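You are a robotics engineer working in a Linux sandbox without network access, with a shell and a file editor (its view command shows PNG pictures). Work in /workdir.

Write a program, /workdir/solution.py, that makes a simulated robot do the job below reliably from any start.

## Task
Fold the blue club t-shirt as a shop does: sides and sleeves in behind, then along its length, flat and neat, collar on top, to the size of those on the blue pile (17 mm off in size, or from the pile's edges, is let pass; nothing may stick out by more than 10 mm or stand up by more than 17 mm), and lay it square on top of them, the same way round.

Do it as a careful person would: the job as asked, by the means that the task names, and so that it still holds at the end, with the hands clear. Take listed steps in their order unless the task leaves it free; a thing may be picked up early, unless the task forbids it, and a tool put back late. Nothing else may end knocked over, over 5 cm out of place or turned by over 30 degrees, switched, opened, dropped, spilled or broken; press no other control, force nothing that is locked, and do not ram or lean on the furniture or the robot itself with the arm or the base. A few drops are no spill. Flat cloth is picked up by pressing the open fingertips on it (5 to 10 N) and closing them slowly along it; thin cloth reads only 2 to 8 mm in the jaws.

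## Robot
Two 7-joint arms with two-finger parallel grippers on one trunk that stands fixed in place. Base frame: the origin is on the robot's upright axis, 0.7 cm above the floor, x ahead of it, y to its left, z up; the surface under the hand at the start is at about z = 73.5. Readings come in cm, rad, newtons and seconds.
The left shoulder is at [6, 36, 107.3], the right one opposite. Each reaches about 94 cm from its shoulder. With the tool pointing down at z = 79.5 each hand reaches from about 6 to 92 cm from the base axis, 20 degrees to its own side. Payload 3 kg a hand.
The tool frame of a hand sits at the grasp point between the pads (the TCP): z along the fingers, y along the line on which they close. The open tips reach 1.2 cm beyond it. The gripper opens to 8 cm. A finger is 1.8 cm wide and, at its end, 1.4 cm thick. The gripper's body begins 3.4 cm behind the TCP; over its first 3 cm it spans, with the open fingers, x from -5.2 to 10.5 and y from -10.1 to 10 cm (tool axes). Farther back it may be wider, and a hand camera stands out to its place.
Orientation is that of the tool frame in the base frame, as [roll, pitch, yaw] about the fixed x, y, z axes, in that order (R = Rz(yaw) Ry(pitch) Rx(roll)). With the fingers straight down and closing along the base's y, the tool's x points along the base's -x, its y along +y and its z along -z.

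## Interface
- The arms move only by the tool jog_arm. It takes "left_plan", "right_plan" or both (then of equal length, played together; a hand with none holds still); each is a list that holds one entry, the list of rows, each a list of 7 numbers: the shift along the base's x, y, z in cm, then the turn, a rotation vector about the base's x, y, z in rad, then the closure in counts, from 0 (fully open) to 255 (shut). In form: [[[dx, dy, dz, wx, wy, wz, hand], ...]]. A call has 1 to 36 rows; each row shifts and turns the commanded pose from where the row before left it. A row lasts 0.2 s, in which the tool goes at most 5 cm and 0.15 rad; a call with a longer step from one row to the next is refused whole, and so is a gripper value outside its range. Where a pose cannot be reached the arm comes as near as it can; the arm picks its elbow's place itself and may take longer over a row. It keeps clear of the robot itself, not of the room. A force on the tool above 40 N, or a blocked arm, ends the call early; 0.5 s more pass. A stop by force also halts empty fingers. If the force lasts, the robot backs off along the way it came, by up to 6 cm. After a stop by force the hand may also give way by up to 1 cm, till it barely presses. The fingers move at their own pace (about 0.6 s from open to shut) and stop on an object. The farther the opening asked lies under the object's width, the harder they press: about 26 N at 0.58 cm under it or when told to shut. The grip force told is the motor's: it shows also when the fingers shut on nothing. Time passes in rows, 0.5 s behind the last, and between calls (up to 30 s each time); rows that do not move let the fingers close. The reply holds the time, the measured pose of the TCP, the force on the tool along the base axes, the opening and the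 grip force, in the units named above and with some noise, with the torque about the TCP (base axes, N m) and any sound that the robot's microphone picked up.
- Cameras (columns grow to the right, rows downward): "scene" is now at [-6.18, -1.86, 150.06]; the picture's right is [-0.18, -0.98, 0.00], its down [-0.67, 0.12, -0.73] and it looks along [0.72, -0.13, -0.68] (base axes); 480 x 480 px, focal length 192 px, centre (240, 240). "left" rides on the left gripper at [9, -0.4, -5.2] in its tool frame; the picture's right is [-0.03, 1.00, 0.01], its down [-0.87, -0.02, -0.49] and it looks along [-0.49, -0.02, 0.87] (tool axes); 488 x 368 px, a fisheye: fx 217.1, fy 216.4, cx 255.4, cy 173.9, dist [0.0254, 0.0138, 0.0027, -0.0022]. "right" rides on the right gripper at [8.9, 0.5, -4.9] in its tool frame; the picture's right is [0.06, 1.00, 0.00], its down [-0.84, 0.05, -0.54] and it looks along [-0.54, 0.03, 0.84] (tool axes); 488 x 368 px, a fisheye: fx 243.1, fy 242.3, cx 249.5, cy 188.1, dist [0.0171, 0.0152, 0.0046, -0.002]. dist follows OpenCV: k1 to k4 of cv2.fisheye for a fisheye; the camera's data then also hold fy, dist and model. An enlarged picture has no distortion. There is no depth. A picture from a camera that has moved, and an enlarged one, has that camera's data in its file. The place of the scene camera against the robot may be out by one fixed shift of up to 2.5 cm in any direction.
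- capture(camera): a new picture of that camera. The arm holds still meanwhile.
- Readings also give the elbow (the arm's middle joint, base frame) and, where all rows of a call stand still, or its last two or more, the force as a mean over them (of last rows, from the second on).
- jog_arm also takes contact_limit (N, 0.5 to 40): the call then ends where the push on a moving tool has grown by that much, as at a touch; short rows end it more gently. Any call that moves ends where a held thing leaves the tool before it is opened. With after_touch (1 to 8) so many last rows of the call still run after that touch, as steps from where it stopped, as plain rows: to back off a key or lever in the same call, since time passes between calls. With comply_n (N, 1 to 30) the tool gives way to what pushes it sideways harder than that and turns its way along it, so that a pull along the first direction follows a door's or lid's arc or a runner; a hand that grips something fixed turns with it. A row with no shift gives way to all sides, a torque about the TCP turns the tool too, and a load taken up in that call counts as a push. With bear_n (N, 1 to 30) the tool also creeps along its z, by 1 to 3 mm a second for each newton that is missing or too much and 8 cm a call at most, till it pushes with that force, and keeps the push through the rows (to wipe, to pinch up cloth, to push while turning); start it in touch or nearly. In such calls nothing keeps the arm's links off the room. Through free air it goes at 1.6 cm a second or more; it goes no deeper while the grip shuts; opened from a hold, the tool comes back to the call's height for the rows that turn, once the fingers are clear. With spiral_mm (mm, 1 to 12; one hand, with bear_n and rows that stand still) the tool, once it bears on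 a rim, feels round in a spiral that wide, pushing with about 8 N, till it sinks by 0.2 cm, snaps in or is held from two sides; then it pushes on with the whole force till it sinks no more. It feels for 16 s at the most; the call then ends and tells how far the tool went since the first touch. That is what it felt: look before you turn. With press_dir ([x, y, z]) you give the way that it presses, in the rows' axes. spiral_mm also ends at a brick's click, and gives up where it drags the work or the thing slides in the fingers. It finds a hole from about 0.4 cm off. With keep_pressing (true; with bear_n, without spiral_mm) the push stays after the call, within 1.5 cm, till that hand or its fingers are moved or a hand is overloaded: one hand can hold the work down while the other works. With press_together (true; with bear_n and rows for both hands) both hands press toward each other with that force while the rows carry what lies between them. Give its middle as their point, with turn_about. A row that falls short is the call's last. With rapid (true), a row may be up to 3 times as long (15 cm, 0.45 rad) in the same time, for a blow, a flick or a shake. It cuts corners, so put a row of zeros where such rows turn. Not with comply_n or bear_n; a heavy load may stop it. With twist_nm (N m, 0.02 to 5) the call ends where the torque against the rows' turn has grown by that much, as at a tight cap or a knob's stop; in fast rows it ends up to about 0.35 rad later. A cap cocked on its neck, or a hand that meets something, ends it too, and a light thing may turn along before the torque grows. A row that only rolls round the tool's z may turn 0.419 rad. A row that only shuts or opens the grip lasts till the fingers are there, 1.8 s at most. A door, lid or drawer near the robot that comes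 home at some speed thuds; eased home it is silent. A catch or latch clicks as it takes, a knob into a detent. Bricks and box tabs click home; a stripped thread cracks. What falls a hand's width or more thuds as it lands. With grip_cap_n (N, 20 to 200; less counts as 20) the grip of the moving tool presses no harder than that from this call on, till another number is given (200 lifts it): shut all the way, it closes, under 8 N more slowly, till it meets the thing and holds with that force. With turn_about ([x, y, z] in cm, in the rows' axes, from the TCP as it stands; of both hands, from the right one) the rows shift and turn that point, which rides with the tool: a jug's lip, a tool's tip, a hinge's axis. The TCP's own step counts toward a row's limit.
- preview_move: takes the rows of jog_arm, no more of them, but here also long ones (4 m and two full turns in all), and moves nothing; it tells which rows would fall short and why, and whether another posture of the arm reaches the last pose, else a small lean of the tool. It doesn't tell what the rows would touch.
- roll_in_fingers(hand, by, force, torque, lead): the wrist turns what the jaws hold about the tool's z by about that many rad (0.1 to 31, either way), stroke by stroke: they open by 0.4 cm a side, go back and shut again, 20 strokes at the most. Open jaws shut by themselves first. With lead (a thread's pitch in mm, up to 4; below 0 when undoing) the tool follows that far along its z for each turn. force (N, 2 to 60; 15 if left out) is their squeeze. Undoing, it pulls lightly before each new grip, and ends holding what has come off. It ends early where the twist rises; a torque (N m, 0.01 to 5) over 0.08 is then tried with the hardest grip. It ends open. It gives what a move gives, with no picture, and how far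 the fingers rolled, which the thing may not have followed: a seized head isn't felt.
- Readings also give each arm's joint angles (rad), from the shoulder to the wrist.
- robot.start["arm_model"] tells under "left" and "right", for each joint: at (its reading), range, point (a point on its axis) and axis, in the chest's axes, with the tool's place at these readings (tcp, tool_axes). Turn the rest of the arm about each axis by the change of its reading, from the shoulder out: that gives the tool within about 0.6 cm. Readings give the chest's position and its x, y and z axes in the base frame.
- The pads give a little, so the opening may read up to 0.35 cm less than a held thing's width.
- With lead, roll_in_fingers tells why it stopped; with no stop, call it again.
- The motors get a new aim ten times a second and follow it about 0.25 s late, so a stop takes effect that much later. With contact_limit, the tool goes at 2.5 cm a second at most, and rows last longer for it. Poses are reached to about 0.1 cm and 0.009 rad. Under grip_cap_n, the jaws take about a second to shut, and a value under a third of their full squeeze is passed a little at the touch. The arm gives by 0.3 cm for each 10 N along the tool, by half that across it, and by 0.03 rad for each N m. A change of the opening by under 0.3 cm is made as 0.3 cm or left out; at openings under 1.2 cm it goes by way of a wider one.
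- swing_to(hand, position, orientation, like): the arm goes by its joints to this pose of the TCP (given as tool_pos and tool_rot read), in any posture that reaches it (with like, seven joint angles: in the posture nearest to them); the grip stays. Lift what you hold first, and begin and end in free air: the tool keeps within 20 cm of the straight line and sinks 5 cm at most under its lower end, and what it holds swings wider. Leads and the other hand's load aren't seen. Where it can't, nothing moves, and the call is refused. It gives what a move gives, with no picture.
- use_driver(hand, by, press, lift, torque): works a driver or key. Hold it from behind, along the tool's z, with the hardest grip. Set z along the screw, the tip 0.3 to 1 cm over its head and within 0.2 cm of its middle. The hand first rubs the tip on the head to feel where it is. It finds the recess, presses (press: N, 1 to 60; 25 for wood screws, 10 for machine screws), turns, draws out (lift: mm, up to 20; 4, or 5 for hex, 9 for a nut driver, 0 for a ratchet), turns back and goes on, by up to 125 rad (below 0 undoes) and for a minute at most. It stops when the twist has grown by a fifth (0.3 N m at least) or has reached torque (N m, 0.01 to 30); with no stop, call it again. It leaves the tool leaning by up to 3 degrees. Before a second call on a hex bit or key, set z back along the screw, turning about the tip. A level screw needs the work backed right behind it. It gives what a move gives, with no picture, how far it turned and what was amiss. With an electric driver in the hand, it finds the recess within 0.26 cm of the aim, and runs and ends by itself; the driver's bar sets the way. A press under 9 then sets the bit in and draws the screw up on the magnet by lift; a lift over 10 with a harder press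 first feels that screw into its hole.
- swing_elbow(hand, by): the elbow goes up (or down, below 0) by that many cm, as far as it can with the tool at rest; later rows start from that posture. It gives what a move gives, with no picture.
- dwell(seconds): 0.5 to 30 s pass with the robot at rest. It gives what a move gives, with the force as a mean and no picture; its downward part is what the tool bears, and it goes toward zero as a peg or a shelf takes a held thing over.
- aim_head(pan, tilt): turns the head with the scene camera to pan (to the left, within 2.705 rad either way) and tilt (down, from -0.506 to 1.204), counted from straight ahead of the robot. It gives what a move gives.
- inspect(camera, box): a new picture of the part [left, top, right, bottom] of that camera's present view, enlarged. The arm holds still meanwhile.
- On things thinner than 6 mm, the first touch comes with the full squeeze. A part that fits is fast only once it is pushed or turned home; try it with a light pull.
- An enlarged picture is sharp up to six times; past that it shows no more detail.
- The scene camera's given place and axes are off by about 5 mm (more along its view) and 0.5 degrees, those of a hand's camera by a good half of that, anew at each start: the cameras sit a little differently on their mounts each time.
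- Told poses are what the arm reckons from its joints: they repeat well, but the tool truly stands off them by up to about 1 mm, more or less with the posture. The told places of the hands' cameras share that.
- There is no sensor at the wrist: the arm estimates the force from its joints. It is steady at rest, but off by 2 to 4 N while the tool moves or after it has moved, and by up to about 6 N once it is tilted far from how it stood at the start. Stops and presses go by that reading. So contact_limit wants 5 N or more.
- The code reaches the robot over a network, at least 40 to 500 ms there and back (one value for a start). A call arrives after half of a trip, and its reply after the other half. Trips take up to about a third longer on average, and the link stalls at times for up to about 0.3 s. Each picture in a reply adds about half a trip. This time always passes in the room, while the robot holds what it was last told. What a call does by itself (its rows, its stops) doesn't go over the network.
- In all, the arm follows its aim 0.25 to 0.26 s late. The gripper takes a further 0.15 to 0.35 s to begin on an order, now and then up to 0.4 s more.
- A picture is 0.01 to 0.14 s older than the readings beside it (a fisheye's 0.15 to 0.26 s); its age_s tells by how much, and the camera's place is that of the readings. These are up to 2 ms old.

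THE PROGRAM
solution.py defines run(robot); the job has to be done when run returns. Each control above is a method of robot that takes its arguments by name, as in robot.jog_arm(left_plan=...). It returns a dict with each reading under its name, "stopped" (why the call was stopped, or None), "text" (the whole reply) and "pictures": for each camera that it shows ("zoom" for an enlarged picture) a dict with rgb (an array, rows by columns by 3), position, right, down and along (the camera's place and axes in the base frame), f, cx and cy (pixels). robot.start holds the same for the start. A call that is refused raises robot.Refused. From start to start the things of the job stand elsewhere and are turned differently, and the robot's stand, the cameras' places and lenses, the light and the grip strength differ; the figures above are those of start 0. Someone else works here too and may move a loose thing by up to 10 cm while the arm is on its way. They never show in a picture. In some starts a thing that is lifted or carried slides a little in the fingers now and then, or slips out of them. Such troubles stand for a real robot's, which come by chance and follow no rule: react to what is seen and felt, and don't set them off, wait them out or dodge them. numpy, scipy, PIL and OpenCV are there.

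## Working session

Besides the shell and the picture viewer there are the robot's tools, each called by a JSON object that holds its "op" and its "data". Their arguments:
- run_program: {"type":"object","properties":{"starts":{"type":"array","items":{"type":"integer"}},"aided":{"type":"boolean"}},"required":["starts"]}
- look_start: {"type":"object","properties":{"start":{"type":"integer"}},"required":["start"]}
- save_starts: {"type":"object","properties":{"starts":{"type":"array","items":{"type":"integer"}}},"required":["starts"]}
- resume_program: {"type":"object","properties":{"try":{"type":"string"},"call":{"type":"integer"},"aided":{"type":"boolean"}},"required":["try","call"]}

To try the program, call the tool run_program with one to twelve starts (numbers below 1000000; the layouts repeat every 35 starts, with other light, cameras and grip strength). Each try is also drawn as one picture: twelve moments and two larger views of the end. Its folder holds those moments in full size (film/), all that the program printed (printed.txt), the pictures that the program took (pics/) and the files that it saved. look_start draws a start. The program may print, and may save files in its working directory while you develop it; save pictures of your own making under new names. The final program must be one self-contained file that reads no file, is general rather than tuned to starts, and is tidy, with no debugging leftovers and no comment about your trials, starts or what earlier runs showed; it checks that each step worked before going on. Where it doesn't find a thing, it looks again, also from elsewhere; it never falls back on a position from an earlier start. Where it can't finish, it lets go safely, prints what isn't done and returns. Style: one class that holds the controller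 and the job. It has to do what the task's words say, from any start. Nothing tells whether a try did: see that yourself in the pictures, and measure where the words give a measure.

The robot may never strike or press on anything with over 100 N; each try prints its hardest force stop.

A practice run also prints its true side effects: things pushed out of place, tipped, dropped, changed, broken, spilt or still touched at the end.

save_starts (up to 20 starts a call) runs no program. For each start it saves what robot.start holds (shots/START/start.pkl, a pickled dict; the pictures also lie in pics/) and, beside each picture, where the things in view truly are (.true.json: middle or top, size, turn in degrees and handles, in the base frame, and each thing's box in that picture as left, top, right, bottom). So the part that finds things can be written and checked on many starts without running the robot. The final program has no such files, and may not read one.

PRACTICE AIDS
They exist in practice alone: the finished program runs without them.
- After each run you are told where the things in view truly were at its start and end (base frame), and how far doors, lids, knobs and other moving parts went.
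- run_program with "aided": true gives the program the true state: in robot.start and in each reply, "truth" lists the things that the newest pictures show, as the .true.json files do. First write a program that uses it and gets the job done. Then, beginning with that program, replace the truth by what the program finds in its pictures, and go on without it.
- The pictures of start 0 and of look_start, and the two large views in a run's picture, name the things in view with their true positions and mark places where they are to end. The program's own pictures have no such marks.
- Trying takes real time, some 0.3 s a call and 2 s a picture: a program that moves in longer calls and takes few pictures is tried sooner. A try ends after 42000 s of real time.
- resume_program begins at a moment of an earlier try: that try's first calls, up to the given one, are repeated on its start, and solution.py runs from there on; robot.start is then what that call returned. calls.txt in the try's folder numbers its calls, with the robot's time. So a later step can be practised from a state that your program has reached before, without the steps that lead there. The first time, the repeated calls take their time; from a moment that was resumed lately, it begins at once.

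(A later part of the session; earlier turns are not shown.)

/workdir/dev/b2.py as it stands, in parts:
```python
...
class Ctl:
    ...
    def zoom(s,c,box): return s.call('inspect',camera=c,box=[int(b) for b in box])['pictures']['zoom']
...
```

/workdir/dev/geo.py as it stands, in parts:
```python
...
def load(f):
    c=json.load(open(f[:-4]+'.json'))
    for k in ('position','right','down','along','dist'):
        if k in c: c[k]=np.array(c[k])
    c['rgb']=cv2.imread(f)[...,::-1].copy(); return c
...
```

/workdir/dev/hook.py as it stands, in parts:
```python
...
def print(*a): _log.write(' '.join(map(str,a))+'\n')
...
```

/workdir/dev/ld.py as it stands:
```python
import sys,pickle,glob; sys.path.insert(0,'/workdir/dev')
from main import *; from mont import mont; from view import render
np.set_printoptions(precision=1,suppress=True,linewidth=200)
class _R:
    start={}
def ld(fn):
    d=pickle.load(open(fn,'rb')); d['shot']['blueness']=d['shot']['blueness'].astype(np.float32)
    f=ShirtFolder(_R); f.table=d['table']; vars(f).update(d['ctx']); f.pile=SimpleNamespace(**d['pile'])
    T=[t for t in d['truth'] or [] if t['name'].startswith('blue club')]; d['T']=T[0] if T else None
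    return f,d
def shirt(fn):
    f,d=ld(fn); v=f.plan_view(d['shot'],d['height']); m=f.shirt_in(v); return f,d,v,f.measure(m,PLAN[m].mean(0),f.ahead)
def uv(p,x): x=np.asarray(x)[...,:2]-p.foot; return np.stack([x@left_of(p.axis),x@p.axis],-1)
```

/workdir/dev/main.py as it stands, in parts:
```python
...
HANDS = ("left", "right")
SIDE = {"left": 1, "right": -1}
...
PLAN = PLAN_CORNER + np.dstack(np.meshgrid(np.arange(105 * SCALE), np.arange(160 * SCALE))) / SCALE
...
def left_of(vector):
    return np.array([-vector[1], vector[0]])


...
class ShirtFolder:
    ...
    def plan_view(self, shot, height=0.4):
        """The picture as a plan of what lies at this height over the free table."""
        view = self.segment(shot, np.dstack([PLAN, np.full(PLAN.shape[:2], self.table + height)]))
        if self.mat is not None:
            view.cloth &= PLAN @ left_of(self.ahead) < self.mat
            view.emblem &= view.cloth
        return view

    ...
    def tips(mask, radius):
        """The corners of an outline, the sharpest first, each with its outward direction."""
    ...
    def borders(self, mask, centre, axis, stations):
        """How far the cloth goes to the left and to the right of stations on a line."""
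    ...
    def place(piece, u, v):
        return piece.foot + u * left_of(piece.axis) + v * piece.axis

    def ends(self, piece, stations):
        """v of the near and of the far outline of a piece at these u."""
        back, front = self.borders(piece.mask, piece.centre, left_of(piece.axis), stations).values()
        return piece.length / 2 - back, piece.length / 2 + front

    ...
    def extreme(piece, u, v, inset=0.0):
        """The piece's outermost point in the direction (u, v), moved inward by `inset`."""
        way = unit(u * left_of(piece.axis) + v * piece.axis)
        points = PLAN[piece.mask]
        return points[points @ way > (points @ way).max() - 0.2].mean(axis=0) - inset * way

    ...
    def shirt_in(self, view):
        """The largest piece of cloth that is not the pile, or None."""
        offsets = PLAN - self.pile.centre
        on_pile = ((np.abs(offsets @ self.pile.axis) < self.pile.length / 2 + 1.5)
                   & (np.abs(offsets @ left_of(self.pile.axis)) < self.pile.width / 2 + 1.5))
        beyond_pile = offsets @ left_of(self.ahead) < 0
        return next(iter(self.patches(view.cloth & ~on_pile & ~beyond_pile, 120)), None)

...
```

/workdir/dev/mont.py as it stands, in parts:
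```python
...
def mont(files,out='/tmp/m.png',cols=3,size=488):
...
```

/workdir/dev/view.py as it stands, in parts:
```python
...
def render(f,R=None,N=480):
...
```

View /tmp/m.png

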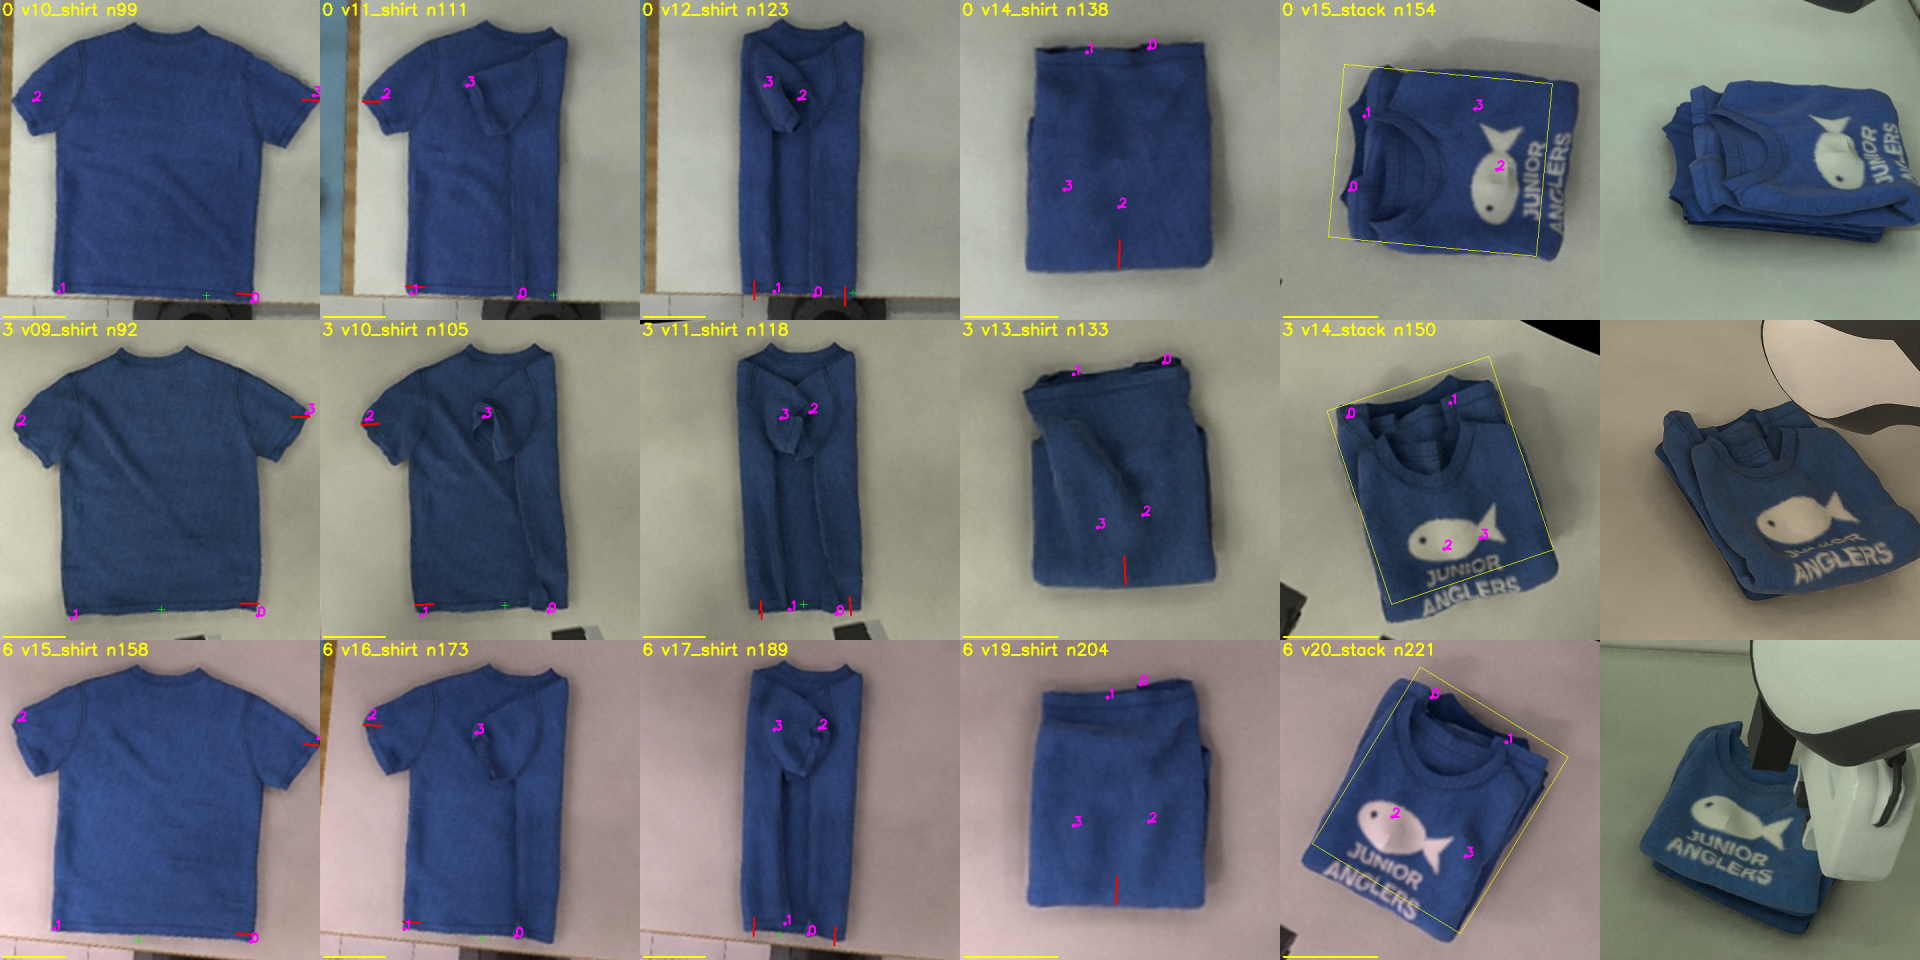

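```bash
cd /workdir && grep -h "^    pinch" runs/021_start{0,3,6}/log.txt | cut -c11-130 | head -40; for x in "3 53" "6 109" "6 140"; do set -- $x; grep -E "^($(($2+0))|$(($2+1))|$(($2+2))) " runs/021_start$1/arm.txt | sed 's/ e\[[^|]*//g' | tr -s ' '; done; echo; grep -E "^(150|152|157|158|183|184|185) " runs/021_start19/arm.txt | tr -s ' '
cat > /tmp/a.py <<'EOF'
exec(open('dev/ld.py').read())
for fn in sorted(glob.glob('runs/021_start*/v*shirt.pkl')):
    f,d=ld(fn)
    if d['T']['lies_open']<.85: continue
    f,d,v,p=shirt(fn); C=uv(p,d['T']['own_corners'])
    sides = f.borders(p.mask, p.foot, p.axis, np.linspace(4, 20, 17))
    corners = [np.linalg.norm(f.extreme(p, s, -1) - f.place(p, s * p.width / 2, 0)) for s in (1, -1)]
    sl=[uv(p,f.extreme(p,s,.3))@[s,.3] for s in(1,-1)]
    print(fn[14:-10],d['T']['lies_open'],'L%.1f W%.1f'%(p.length,p.width),np.array([np.abs(s-p.width/2).max() for s in sides.values()]),np.array(corners),p.length-f.ends(p,[13,-13])[1],'%.1f'%(p.foot@f.ahead-f.near),'sl',np.array(sl),C[2],C[3],'hem %.1f'%np.linalg.norm(C[0]-C[1]))
EOF
python3 /tmp/a.py | tr -s ' '; python3 dev/view.py 4 400 runs/021_start2/v0[4-9]*.pkl runs/021_start2/v1[01]*.pkl
```

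```text
24 diff 0.10 r [ 72.3 -14.3   1.5] lean0.00 F2 w0.34 dt 7.2
30  l [51.5  8.2  1.5] lean0.01 F4 w0.20 dt 6.0
41 diff 0.05 l [58.7 14.9  1.5] lean0.01 F3 w0.54 r [ 77.8 -16.8   1.4] lean0.01 F4 w0.31 dt 12.3
52 diff 0.03 l [54.1 16.9  1.4] lean0.00 F5 w0.44 r [ 57.7 -11.2   1.4] lean0.01 F6 w0.24 dt 10.4
63 diff 0.17 l [78.7 18.9  1.4] lean0.01 F5 w0.37 r [76.7 -8.5  1.5] lean0.00 F5 w0.37 dt 15.7
105 diff 0.05 r [ 74.7 -10.8   1.4] lean0.01 F4 w0.24 l [43.2 -0.2  1.5] lean0.01 F7 w0.31 dt 10.8
117 diff 0.10 l [74.4 35.7  1.6] lean0.01 F5 w0.20 r [44.2 28.8  1.5] lean0.00 F6 w0.24 dt 8.5
129 diff 0.05 l [43.5 22.1  1.8] lean0.30 F3 w0.44 r [42.5  7.5  1.8] lean0.31 F3 w0.24 dt 6.0
143 diff 0.03 r [59.1 16.   2. ] lean0.23 F5 w0.71 dt 8.6
25 diff 0.08 r [57.9 -6.1  1.6] lean0.00 F1 w0.34 dt 8.8
31  l [53.2 12.9  1.5] lean0.00 F6 w0.59 dt 11.2
42 diff 0.05 l [44.  19.6  1.4] lean0.01 F5 w0.25 r [52.  -4.3  1.4] lean0.00 F5 w0.23 dt 8.0
57 diff 0.09 l [73.5 22.4  9.6] lean0.00 F2 w3.19 r [72.4 -3.6  9.7] lean0.00 F2 w3.19 dt 18.2
66 diff 0.04 l [73.8 22.   1.4] lean0.01 F5 w0.23 r [72.  -3.9  1.4] lean0.01 F6 w0.21 dt 13.5
98 diff 0.03 r [ 66.  -12.6   1.4] lean0.00 F5 w0.25 l [35.7 -4.3  1.5] lean0.01 F5 w0.21 dt 13.0
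111 diff 0.05 l [64.2 31.8  1.4] lean0.01 F5 w0.27 r [35.  23.2  1.4] lean0.00 F6 w0.23 dt 10.4
124 diff 0.06 l [33.9 16.8  1.7] lean0.31 F6 w0.36 r [34.4  2.6  1.7] lean0.30 F4 w0.29 dt 7.9
138 diff 0.03 r [59.1 10.7  2. ] lean0.22 F3 w1.05 dt 12.4
24 diff 0.07 r [70.4 -4.8  1.2] lean0.00 F8 w0.40 dt 12.8
30  l [60.  11.5  1.5] lean0.01 F5 w0.30 dt 7.1
41 diff 0.06 l [46.7 21.4  1.5] lean0.01 F5 w0.25 r [53.2 -5.9  1.6] lean0.00 F6 w0.30 dt 6.4
54 diff 0.09 l [77.4 20.   1.5] lean0.01 F6 w0.20 r [71.3 -6.7  1.5] lean0.01 F6 w0.28 dt 15.8
78 diff 0.04 l [77.8 29.4  1.5] lean0.00 F5 w0.35 r [75.8  3.3  1.5] lean0.09 F6 w0.25 dt 16.3
89 diff 0.06 l [76.3 22.1  1.5] lean0.00 F7 w0.40 r [70.9 -4.8  1.4] lean0.00 F5 w0.30 dt 16.9
113 diff 0.08 l [79.5 32.3  9.8] lean0.00 F-1 w3.15 r [77.6  5.8 10.1] lean0.26 F-1 w3.20 dt 19.2
144 diff 0.06 l [78.7 31.5  9.7] lean0.00 F0 w3.17 r [76.1  3.2  9.9] lean0.10 F-1 w3.20 dt 19.8
164 diff 0.03 r [ 68.5 -14.6   1.5] lean0.01 F6 w0.25 l [37.8 -3.7  1.5] lean0.01 F7 w0.33 dt 11.9
179 diff 0.03 l [71.5 31.4  1.4] lean0.01 F5 w0.25 r [39.4 25.1  1.5] lean0.01 F5 w0.25 dt 7.8
195 diff 0.04 l [38.  17.8  1.8] lean0.30 F3 w0.25 r [36.6  5.   1.8] lean0.30 F4 w0.23 dt 7.2
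209 diff 0.01 r [59.7  9.7  1.9] lean0.22 F4 w0.85 dt 18.0
53 jog_a t133.6 wall 40 [73.6 22.4 1.7 -2.8 0. 0. ]| [72.4 -3.6 1.7 2.8 -0. -0. ]
54 jog_a t135.5 wall 40 [73.7 22.3 1.5 -2.8 0. 0. ]| [72.5 -3.6 1.4 2.8 -0. 0. ]
55 jog_a t137.9 wall 40 [73.7 22.4 1.5 -2.8 0. -0. ]| [72.5 -3.6 1.4 2.8 0. 0. ]
109 jog_a t283.3 wall 39 [79.5 32.3 1.8 -2.8 0. -0. ]| [77.6 5.9 2.1 2.8 0.2 0.1]
110 jog_a t285.0 wall 39 [79.5 32.3 1.5 -2.8 0. -0. ]| [77.6 5.9 2.1 2.8 0.2 0.1]
111 jog_a t290.8 wall 39 [79.5 32.3 1.5 -2.8 0. -0. ]| [77.6 5.8 1.8 2.8 0.2 0.1]
140 jog_a t361.2 wall 37 [78.7 31.5 1.8 -2.9 0. -0. ]| [76. 3.2 1.9 2.7 0.1 0. ]
141 jog_a t362.9 wall 37 [78.7 31.5 1.5 -2.9 0. -0. ]| [76.1 3.3 1.7 2.7 0.1 0. ]
142 jog_a t368.6 wall 37 [78.8 31.5 1.5 -2.9 0. -0. ]| [76.1 3.2 1.6 2.7 0.1 0.1]

150 swing t378.5 wall 35 [46.3 37.4 30. -1.7 0. 0. ] e[ 1. 42. 139.] q[-2.7 0.4 2.7 2.6 -0.2 1. -1.6] | [52.7 -1.1 41. 3.1 0.4 -0. ] e[ 8. -30. 139.] q[-0.2 -0.1 0.8 2.1 -0.2 0.9 -2.3]
152 jog_a t384.3 wall 41 [72.6 19.7 13.9 -3.3 -0. 0. ] e[ 29. 22. 126.] q[-2.4 -0.7 2.5 1.6 0.5 0.9 -3.3] | [ 35.4 -15.7 13.9 -0.1 -0. 0. ] e[ 0. -23. 137.] q[-0.5 -0.4 1.3 2.8 0.8 0.6 0.2]
157 jog_a t391.4 wall 59 [72.6 19.5 1.5 -3.3 0. 0. ] e[ 32. 19. 119.] q[-2.4 -1. 2.6 1.6 0.7 0.8 -3.4] | [39.6 15.4 1.5 -0.1 -0. -0. ] e[ 7. -6. 121.] q[-1.4 -1. 2.4 1.9 1. 0.8 0.5]
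158 jog_a t396.3 wall 57 [69.8 -0.9 8.6 -3.3 0. 0.3] e[ 28. 14. 117.] q[-2.2 -1.1 2.6 1.2 0.2 1.1 -2.8] | [38.5 7.8 4.5 -0.1 0. 0.3] e[ -6. -6. 113.] q[-0.9 -1.3 1.9 2.2 1.8 1.1 0. ]
183 jog_a t452.9 wall 43 [38.1 10.8 11.2 -1.7 -0.1 -0.3] e[ 17. 35. 138.] q[-0.7 0.2 1.3 2.8 0.4 0.2 -1.5] | [35.8 -3. 11.2 1.4 0. 0.3] e[ 8. -22. 137.] q[-1.2 -0.3 2.2 2.6 1.3 0.4 -1.6]
185 jog_a t454.5 wall 46 [38.2 10.9 8.9 -1.7 -0. -0.3] e[ 20. 36. 137.] q[-0.5 0.3 1.1 2.8 0.3 0.1 -1.5] | [36. -3. 8.9 1.4 0. 0.3] e[ 7. -19. 135.] q[-1.3 -0.4 2.2 2.6 1.4 0.4 -1.8]
0/v06 0.93 L42.9 W32.1 [0.4 0.4] [2.2 0.8] [3.7 4.2] -1.0 sl [30.2 34.2] [16.7 29.7] [-23.4 32.3] hem 30.9
0/v07 0.91 L44.5 W32.2 [0.1 0.2] [0.8 0.4] [3.1 3.5] 2.5 sl [28.8 30.6] [12.3 30.9] [-20.5 31.5] hem 31.1
0/v08 0.95 L43.9 W32.5 [0.3 0.3] [0.5 0.5] [3. 3.1] 2.0 sl [29.1 34.6] [12.9 30.5] [-23.3 33.8] hem 31.2
0/v09 0.98 L44.0 W32.4 [0.1 0.5] [0.5 0.5] [2.8 3.2] 1.6 sl [32.3 35.5] [19.6 31.2] [-24.9 33.2] hem 31.4
0/v10 0.99 L44.2 W32.5 [0.3 0.4] [0.6 0.5] [3. 3.1] 0.8 sl [33.2 35.6] [20.8 31.1] [-24.6 34. ] hem 31.3
19/v06 0.95 L44.5 W32.3 [0.3 0.3] [0.6 1.6] [3.4 4. ] 11.9 sl [31.1 30.6] [16.3 31.9] [-18.1 31.8] hem 31.2
19/v07 0.97 L44.4 W32.5 [0.4 0.4] [0.5 2.5] [3.1 3.6] 11.5 sl [31.7 34.2] [17.2 31.6] [-24.4 33.4] hem 31.9
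19/v08 0.93 L44.5 W32.6 [0.1 0.2] [0.8 1. ] [3.2 2.9] 11.7 sl [29.5 29.7] [14.1 30.8] [-17.7 30.6] hem 32.0
19/v09 0.97 L43.9 W33.0 [0.3 0.3] [0.5 1.8] [3.1 2.8] 11.4 sl [29.9 34. ] [14.4 30.4] [-23.8 33.4] hem 32.1
19/v10 1.0 L43.9 W33.0 [0.2 0.2] [0.5 0.8] [2.9 2.8] 11.1 sl [33. 35.2] [20.8 31.5] [-25.5 33.2] hem 32.2
19/v11 1.0 L44.0 W33.0 [0.2 0.3] [0.5 2.3] [2.9 2.7] 10.7 sl [33.2 35.2] [21.9 31.3] [-25.2 33.9] hem 32.2
19/v12 0.94 L44.7 W32.5 [0.2 0.2] [0.7 1. ] [3.3 3.4] 12.3 sl [29.8 30.1] [14.7 31.8] [-16.8 32. ] hem 32.3
19/v13 0.98 L44.2 W33.1 [0.2 0.2] [0.5 1.9] [3. 2.8] 12.1 sl [30.1 33.8] [15.4 31.6] [-24.2 33.5] hem 32.3
19/v14 1.0 L44.1 W33.1 [0.1 0.2] [0.5 0.7] [3. 3.] 12.1 sl [33.8 35.1] [22.7 33. ] [-25.4 33.1] hem 32.3
3/v05 0.87 L42.8 W30.2 [1.2 1. ] [1.5 2.4] [3.9 4.4] 10.9 sl [29.6 28.6] [18.1 30.2] [-16.1 30.4] hem 28.2
3/v06 0.87 L42.7 W30.2 [1.1 0.9] [1.5 2.2] [4. 5.] 11.2 sl [29.8 28.3] [18.5 29.9] [-16. 30.5] hem 28.2
3/v07 0.9 L43.1 W31.6 [0.2 0.1] [1.3 0.8] [3.4 3.4] 10.1 sl [28.7 27.5] [17.6 29.1] [-16. 30.9] hem 29.3
3/v08 0.95 L42.9 W32.0 [0.2 0.2] [0.8 1. ] [3.6 3.2] 9.9 sl [30. 33.3] [18.8 28.8] [-23. 32.6] hem 30.2
3/v09 0.98 L42.8 W32.2 [0.2 0.2] [1. 1.] [3.2 3.3] 9.5 sl [32.5 33.7] [22.9 31. ] [-24.1 31.9] hem 30.2
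6/v05 0.91 L43.2 W32.1 [0.7 0.5] [1.4 2.7] [3.4 3.8] 2.1 sl [31.4 30.6] [21.7 31. ] [-17. 28.8] hem 27.6
6/v06 0.92 L43.7 W32.0 [0.2 0.3] [0.5 0.3] [3.5 3.2] 3.1 sl [32. 28.6] [21. 31.2] [-15. 30.4] hem 30.2
6/v07 0.93 L43.6 W30.5 [1.7 1.1] [3.1 1.7] [3. 3.4] 2.0 sl [32.1 32.2] [21.9 33.6] [-21. 29.2] hem 24.1
6/v08 0.91 L43.7 W32.2 [0.2 0.4] [0.8 3.4] [3.4 3.2] 0.2 sl [28.2 28.6] [14.4 30.5] [-16.1 30.4] hem 30.9
6/v09 0.91 L43.7 W32.5 [0.1 0.2] [0.5 0.5] [3.2 3.2] 3.3 sl [27.7 29.8] [13.4 31.1] [-16.9 31.1] hem 31.3
6/v10 0.92 L43.5 W30.8 [1.2 0.9] [2.4 2.2] [2.1 3.5] 3.4 sl [27.9 34.2] [13.3 32.2] [-23.8 31.8] hem 27.0
6/v11 0.93 L43.7 W31.7 [0.4 0.3] [1.4 1. ] [2.8 3.4] 3.6 sl [27.7 34.4] [12.9 31.9] [-23.4 32.8] hem 29.6
6/v12 0.99 L43.5 W33.0 [0.3 0.3] [0.8 0.6] [2.7 3.1] 2.9 sl [32.3 35.1] [21.6 32.7] [-24.9 33.5] hem 31.8
6/v13 1.0 L43.5 W32.9 [0.2 0.2] [0.4 2.2] [2.9 3. ] 2.6 sl [30.9 35. ] [22.9 32.1] [-24.6 34. ] hem 31.9
6/v14 1.0 L43.7 W32.7 [0.2 0.3] [0.4 1.1] [3. 3.1] 2.6 sl [30.8 34.9] [22.7 32.7] [-24.5 33.9] hem 32.0
6/v15 1.0 L43.6 W33.0 [0.2 0.2] [0.4 0.6] [2.7 3.1] 2.5 sl [34.4 35.3] [23.6 33.8] [-25.1 33.5] hem 32.1
```

View /tmp/m.png

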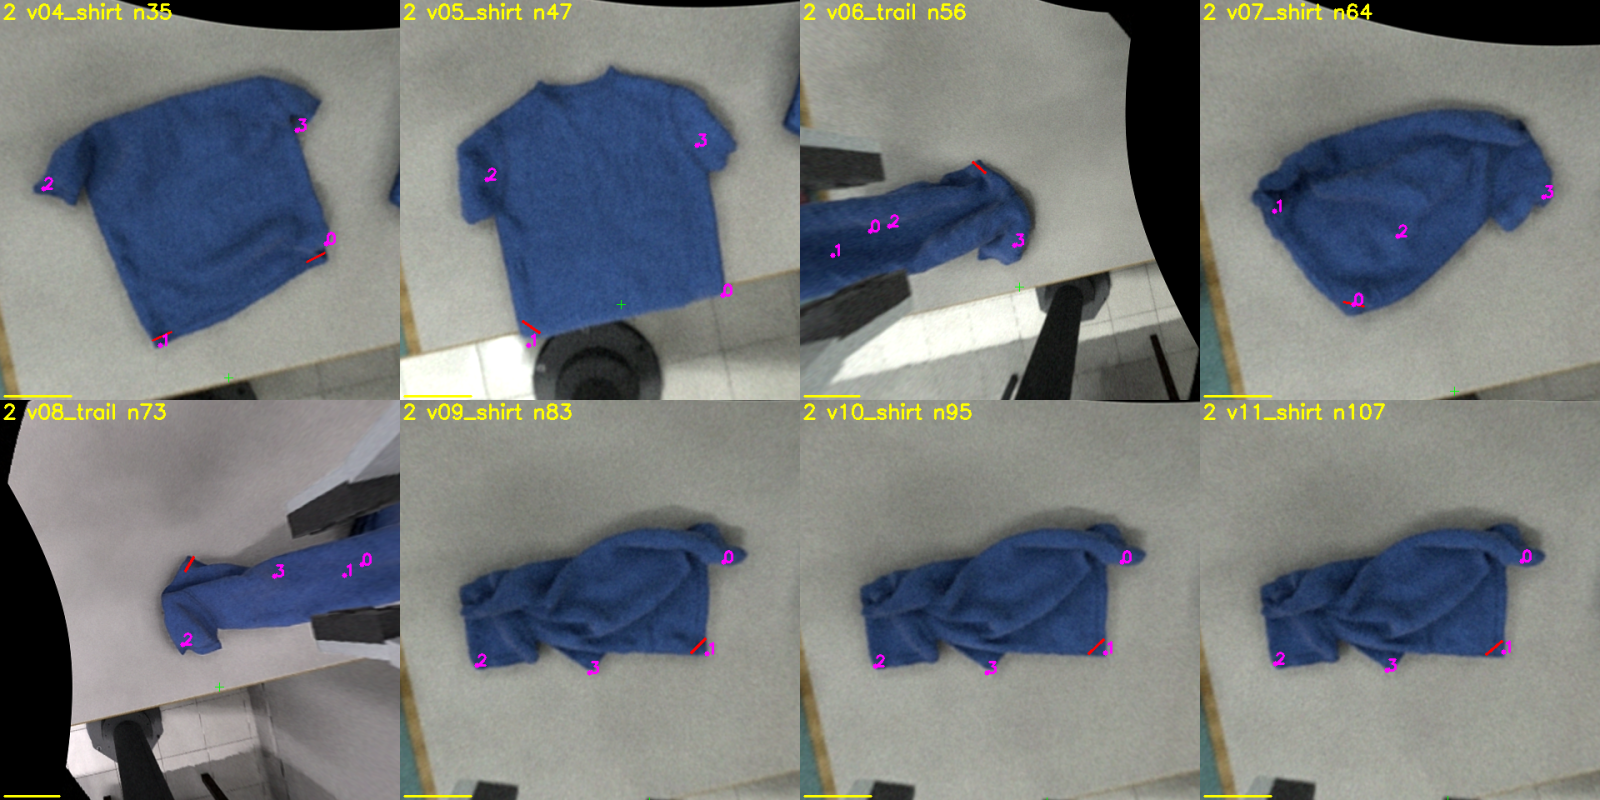

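```bash
cd /workdir
cat > dev/q3.py <<'EOF'
import sys,re,numpy as np
for fn in sys.argv[1:]:
    st=[(int(re.search(r' n(\d+)',l)[1]),l.split()[0][:9]) for l in open(fn.replace('arm','log')) if re.match(r'\w+ n\d+ t',l)]
    out=[];last=None
    for l in open(fn):
        g=[np.array(x.split(),float) for x in re.findall(r'\[([^\]]*)\]',l)]; n=int(l.split()[0])
        while st and st[0][0]<n: out.append('['+st.pop(0)[1]+']')
        c=np.array([g[2][2],g[5][2]])
        if last is None or np.abs(c-last).max()>.45: out.append('%d:%.1f,%.1f'%(n,*c)); last=c
    print(fn[9:-8],' '.join(out))
EOF
python3 dev/q3.py runs/021_start{0,3,19}/arm.txt; python3 -c "
import pickle;m=pickle.load(open('shots/0/start.pkl','rb'))['arm_model']
for h in m: print(h,m[h]['range'],m[h]['axis'][0])"; grep -E "^(90|91|92) " runs/021_start2/arm.txt | cut -d'|' -f1;  grep -E "^(20[5-9]|21[0-9]) " runs/021_start6/arm.txt | sed 's/\[[^|]*|//' | tr -s ' '
```

```text
start0 [survey] 2:0.1,0.1 8:-0.4,0.1 [pick] [draw_out] [lay_hangi] [lay_hangi] [lay_by_he] [lay_by_sh] [unroll_sl] [unroll_sl] 81:0.1,0.1 88:-0.4,0.2 [unroll_sl] [fold_side] 100:0.1,0.3 106:0.6,-0.8 109:1.0,0.5 110:0.4,0.7 [fold_side] [fold_leng] 130:2.3,0.7 [carry_to_] 134:1.2,0.7 135:0.3,0.7 [pat_flat] [check_sta]
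start3 [survey] 2:0.1,0.0 8:-0.6,0.0 [pick] [draw_out] 27:0.1,-0.3 [lay_hangi] [lay_by_he] 38:0.6,-0.2 47:-0.1,-0.1 [lay_by_sh] [lay_by_sh] [unroll_sl] [unroll_sl] 83:0.6,-0.0 91:-0.0,0.2 [fold_side] 93:0.7,-0.0 101:1.3,-0.1 102:2.0,0.0 104:2.6,0.1 [fold_side] 106:1.0,0.2 116:2.3,0.5 [fold_leng] 120:1.8,0.6 122:0.7,0.5 [carry_to_] 130:0.0,0.1 142:0.0,0.8 [pat_flat] [check_sta] 149:0.0,0.3
start19 [survey] 2:0.1,0.1 8:-0.6,0.1 [pick] [draw_out] 24:-0.2,-0.4 [lay_hangi] [lay_hangi] [lay_by_he] [unroll_sl] 58:-0.2,0.1 [lay_by_sh] [unroll_sl] [unroll_sl] 89:0.3,0.1 96:-0.3,0.4 [unroll_sl] [lay_by_sh] [unroll_sl] 119:-0.0,0.9 [unroll_sl] [fold_side] 140:0.5,0.6 148:1.9,0.6 150:2.7,0.8 [fold_side] 152:2.5,1.3 153:2.5,2.2 162:2.5,1.5 163:0.9,1.4 [fold_side] 168:0.5,2.0 176:0.7,1.4 [fold_leng] 183:1.3,2.2 186:1.2,1.2
left [[-2.86234, 2.86234], [-1.72788, 1.72788], [-2.86234, 2.86234], [0.10472, 3.03687], [-2.86234, 2.86234], [-0.57596, 3.12414], [-3.64774, 2.07694]] [0.0, 0.0, -1.0]
right [[-2.86234, 2.86234], [-1.72788, 1.72788], [-2.86234, 2.86234], [0.10472, 3.03687], [-2.86234, 2.86234], [-0.57596, 3.12414], [-3.64774, 2.07694]] [0.0, 0.0, 1.0]
90 jog_a t208.4 wall 53 [ 73.6 -11.2   2.2   0.8   0.2  -0.1] e[ 33.  18. 108.] q[ 0.6  1.3  0.1  0.9 -0.1  0.7  1.4] 
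91 jog_a t209.7 wall 53 [ 73.5 -11.1  10.3   0.8   0.2  -0.1] e[ 33.  19. 114.] q[ 0.6  1.1  0.1  1.  -0.1  0.8  1.4] 
92 jog_a t211.6 wall 53 [ 73.5 -11.2  10.3   0.8   0.2  -0.1] e[ 33.  19. 114.] q[ 0.6  1.1  0.1  1.  -0.1  0.8  1.4] 
205 jog_a t506.8 wall 46 [59.5 9.8 11.6 -1.6 0.2 -0. ] e[ 17. -11. 124.] q[ 1.3 0.8 -0.7 1.7 0.5 0.7 2.1]
207 jog_a t508.9 wall 49 [59.5 9.6 2.5 -1.6 0.2 -0. ] e[ 18. -8. 118.] q[ 1.3 1. -0.7 1.6 0.7 0.6 2. ]
208 jog_a t510.7 wall 49 [59.6 9.6 2.1 -1.6 0.2 -0. ] e[ 19. -8. 118.] q[ 1.3 1. -0.7 1.6 0.7 0.6 2. ]
209 jog_a t516.4 wall 49 [59.7 9.7 1.9 -1.6 0.2 -0. ] e[ 18. -8. 118.] q[ 1.3 1. -0.7 1.6 0.7 0.6 2. ]
210 jog_a t522.9 wall 26 [ 76. -37.5 29.3 1. 0. -0. ] e[ 29. -32. 130.] q[ 0.4 0.6 -0.5 1.4 0.3 1.2 -1.2]
211 jog_a t526.4 wall 34 [ 56.4 -25.2 6.2 1. 0.3 -0.2] e[ 22. -23. 133.] q[ 0.9 0.5 -0.6 2.5 0.1 0.1 -0.8]
212 jog_a t527.9 wall 34 [ 56.4 -25.1 6.2 1. 0.3 -0.2] e[ 22. -23. 133.] q[ 0.9 0.5 -0.6 2.5 0.1 0.1 -0.7]
213 jog_a t529.1 wall 30 [ 54.6 -24.1 14.7 1. 0.3 -0.2] e[ 15. -27. 137.] q[ 1.4 0.2 -1.1 2.5 -0.1 0.3 -0.6]
214 jog_a t532.3 wall 35 [ 62.6 -29.1 15.6 -0.5 -0. 0. ] e[ 21. -22. 133.] q[ 1.1 0.5 -1. 2.1 0.6 0.8 0.3]
215 swing t534.4 wall 25 [ 62.6 -29.1 15.6 -0.5 -0. 0. ] e[ 23. -33. 135.] q[ 0.2 0.3 -0.1 2.1 0.1 0.7 0.6]
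216 jog_a t535.9 wall 25 [ 62.6 -29.1 15.6 -0.5 -0. 0. ] e[ 23. -33. 135.] q[ 0.2 0.3 -0.1 2.1 0.1 0.7 0.6]
217 jog_a t540.8 wall 25 [ 69.2 -33.1 10. -0.5 -0. -0. ] e[ 29. -34. 130.] q[ 0.1 0.6 -0.1 1.9 0.1 0.7 0.6]
218 jog_a t542.4 wall 25 [ 69.2 -33.1 10.1 -0.5 -0. -0. ] e[ 29. -34. 130.] q[ 0.1 0.6 -0.1 1.9 0.1 0.7 0.6]
219 jog_a t546.4 wall 25 [ 57.5 -26.1 10.1 -0.5 0. 0. ] e[ 23. -32. 135.] q[ 0.3 0.3 -0.1 2.3 0. 0.5 0.7]
```

```bash
cd /workdir && cat > dev/t5.py <<'EOF'
exec(open('dev/ld.py').read()); import view
ims=[]
for fn in sys.argv[1:]:
    f,d=ld(fn); hand=max(HANDS,key=lambda h:abs((d['hands'][h][:2]-f.origin)@left_of(f.ahead))); held=d['hands'][hand][:2]
    m=f.shirt_in(f.plan_view(d['shot'],.7)); trail=-SIDE[hand]*left_of(f.ahead); s=fn[5:-10]; P=PLAN[m]
    C=np.array(d['T']['own_corners']+[d['T']['neck']])[:,:2] if d['T'] else np.zeros((5,2))
    for t in f.tips(m,3):
        if (t.point-held)@trail>18:
            e=np.linalg.norm(C-t.point,axis=1); r=np.linalg.norm(P-t.point,axis=1)
            s+=' | c%d@%.0f d%.1f a%.0f f%d,%d,%d'%(e.argmin(),e.min(),np.linalg.norm(t.point-held),(t.point-held)@f.ahead,*[(r<q).sum()/25/np.pi/q/q*100 for q in(3,6,10)])
    print(s); d['centre']=held+trail*28; pickle.dump(d,open('/tmp/start'+fn[14:-14].replace('/','')+'.pkl','wb')); ims.append(render('/tmp/start'+fn[14:-14].replace('/','')+'.pkl',17))
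mont(ims,cols=min(6,(len(ims)+1)//2),size=330)
EOF
python3 dev/t5.py runs/021*/v03_trail.pkl runs/019_start1{0,5}/v03_trail.pkl runs/019_start10/v05_trail.pkl
```

```text
021_start0/v03 | c1@0 d34.1 a-8 f30,28,25 | c2@1 d35.0 a7 f32,25,19
021_start19/v03 | c1@0 d35.4 a-5 f30,27,24
021_start2/v03 | c1@0 d35.8 a-5 f29,26,24 | c2@0 d34.2 a9 f35,26,21
021_start3/v03 | c1@1 d36.3 a-8 f29,25,22 | c2@2 d33.5 a3 f35,36,36 | c2@8 d28.4 a7 f35,35,35
021_start6/v03 | c1@1 d35.6 a-8 f28,27,24 | c2@0 d32.5 a7 f37,29,33
019_start10/v03 | c2@3 d35.6 a9 f33,28,20 | c1@1 d30.5 a-11 f34,32,28 | c2@2 d34.3 a4 f35,30,25
019_start15/v03 | c2@2 d32.9 a3 f28,34,36 | c1@0 d34.2 a-6 f30,27,24
019_start10/v05 | c1@6 d31.4 a-9 f34,29,26 | c2@1 d35.0 a7 f35,28,22 | c2@5 d34.8 a11 f37,30,22
```

View /tmp/m.png

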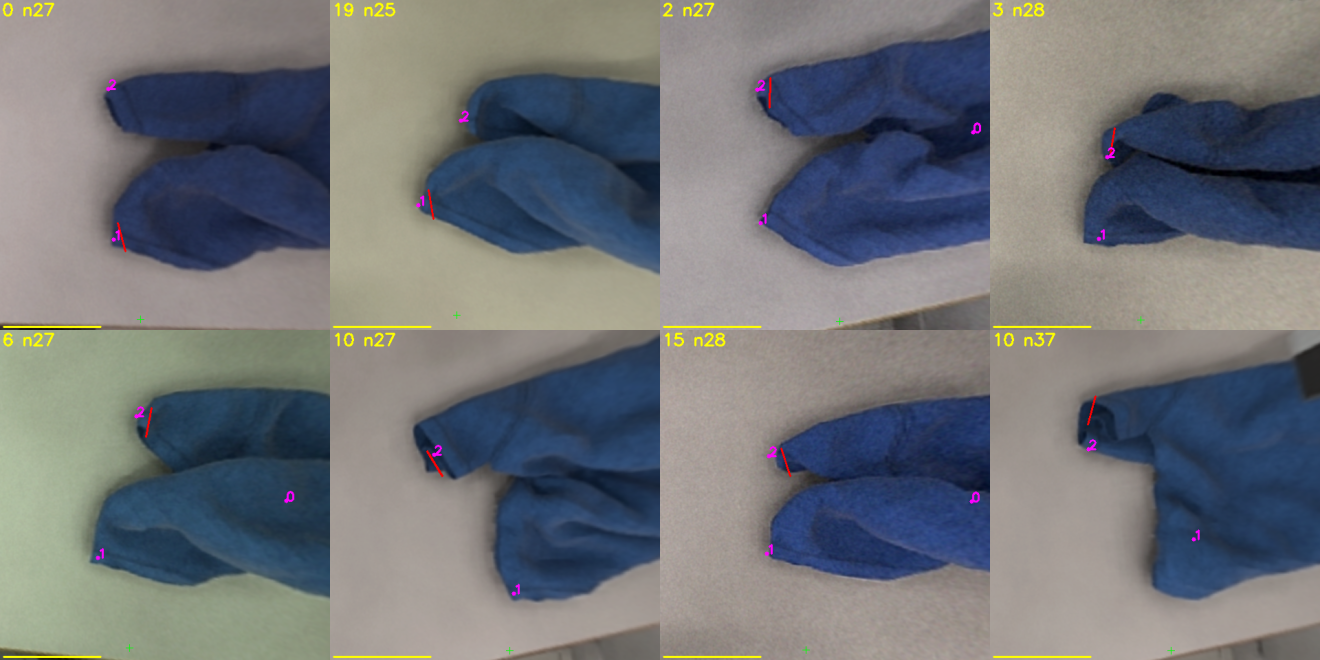

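```bash
cd /workdir && cat > dev/t6.py <<'EOF'
exec(open('dev/ld.py').read())
for run in sys.argv[1:]:
    st=glob.glob(run+'/v*stack.pkl')
    if not st: continue
    fs=sorted(glob.glob(run+'/v*shirt.pkl'))[-2:]; f,d,v,s=shirt(fs[0]); f,e,v,p=shirt(fs[1]); g,k=ld(sorted(st)[0]); pl=g.pile
    if not d['T']: continue
    print(run[5:],'strip L%.1f W%.1f neck'%(s.length,s.width),uv(s,d['T']['neck']),'hem',uv(s,d['T']['own_corners'][:2])[:,1],'grip',uv(s,np.array(d['pinch'][-2:]))[:,1])
    print('   parcel L%.1f W%.1f foot %.1f neck'%(p.length,p.width,uv(s,p.foot)[1]),uv(p,e['T']['neck']),'hem',uv(p,e['T']['own_corners'][:2])[:,1],'top %.1f'%(e['T']['top_z']-f.table))
    T=k['T']; m=g.plan_view(k['shot'],5.2).cloth; pl.mask=m; b=g.ends(pl,[6,0,-6])[0]; sd=g.borders(m,pl.foot,pl.axis,[2,9,16]); P=[t for t in k['truth'] if 'folded' in t['name']]
    print('   pile L%.1f W%.1f | fold'%(pl.length,pl.width),b,'sides',sd['left'],sd['right'],'neck',uv(pl,T['neck']),'hem',uv(pl,T['own_corners'][:2])[:,1],'top %.1f'%(T['top_z']-f.table),'corners',uv(pl,T['corners']).round(1).tolist(),'pilec',uv(pl,max(P,key=lambda t:t['top_z'])['corners']).round(1).tolist())
EOF
python3 dev/t6.py runs/021* | tr -s ' '; python3 - <<'EOF'
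exec(open('dev/ld.py').read())
mont([render('runs/021_start0/v13_pile.pkl',14,600),render('runs/021_start0/v15_stack.pkl',16,600),cv2.imread(sorted(glob.glob('runs/021_start19/pics/*zoom.png'))[-1])],cols=3,size=520)
EOF
```

```text
021_start0 strip L44.3 W19.0 neck [-2.3 42. ] hem [-0.2 0.5] grip [ 0.7 -0.3]
 parcel L24.1 W19.4 foot 14.4 neck [-1.6 16.7] hem [23.6 23.2] top 3.7
 pile L22.2 W18.5 | fold [-1.9 -0.6 -3. ] sides [9.4 9.9 9.9] [9.8 9.9 8.9] neck [ 1.9 16.8] hem [20.4 19.5] top 8.0 corners [[-8.9, 18.6], [9.6, 19.6], [9.6, -1.0], [-8.7, -1.9]] pilec [[-9.2, 20.2], [9.5, 20.4], [7.1, 0.0], [-6.8, -0.2]]
021_start3 strip L43.1 W18.8 neck [-2.1 41.2] hem [-0.9 0.3] grip [0.5 0.4]
 parcel L24.0 W18.8 foot 23.4 neck [-1.6 16.3] hem [23.6 22.9] top 4.3
 pile L21.7 W18.2 | fold [-1.5 -1. -3. ] sides [9.8 9.1 9.2] [9.1 9.4 8.6] neck [ 0.3 14.4] hem [20.3 18.3] top 7.5 corners [[-8.1, 18.3], [7.7, 20.1], [10.1, -1.8], [-8.3, -3.1]] pilec [[-9.2, 19.1], [9.4, 19.3], [6.9, -1.2], [-6.7, -1.3]]
021_start6 strip L43.8 W17.8 neck [-1.7 42.4] hem [0. 1.5] grip [ 0.8 -0.1]
 parcel L24.3 W18.8 foot 20.8 neck [-2.1 17.5] hem [23.8 22.3] top 3.5
 pile L22.0 W18.4 | fold [-0.9 -1.9 -1.8] sides [ 9.6 9.9 10.6] [8.9 8.6 8.8] neck [ 2.1 17.3] hem [19.9 19.9] top 7.5 corners [[10.6, 19.5], [8.7, -1.8], [-8.9, -0.9], [-7.7, 19.9]] pilec [[9.0, 20.1], [6.8, -0.3], [-7.3, -0.4], [-9.6, 19.8]]
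```

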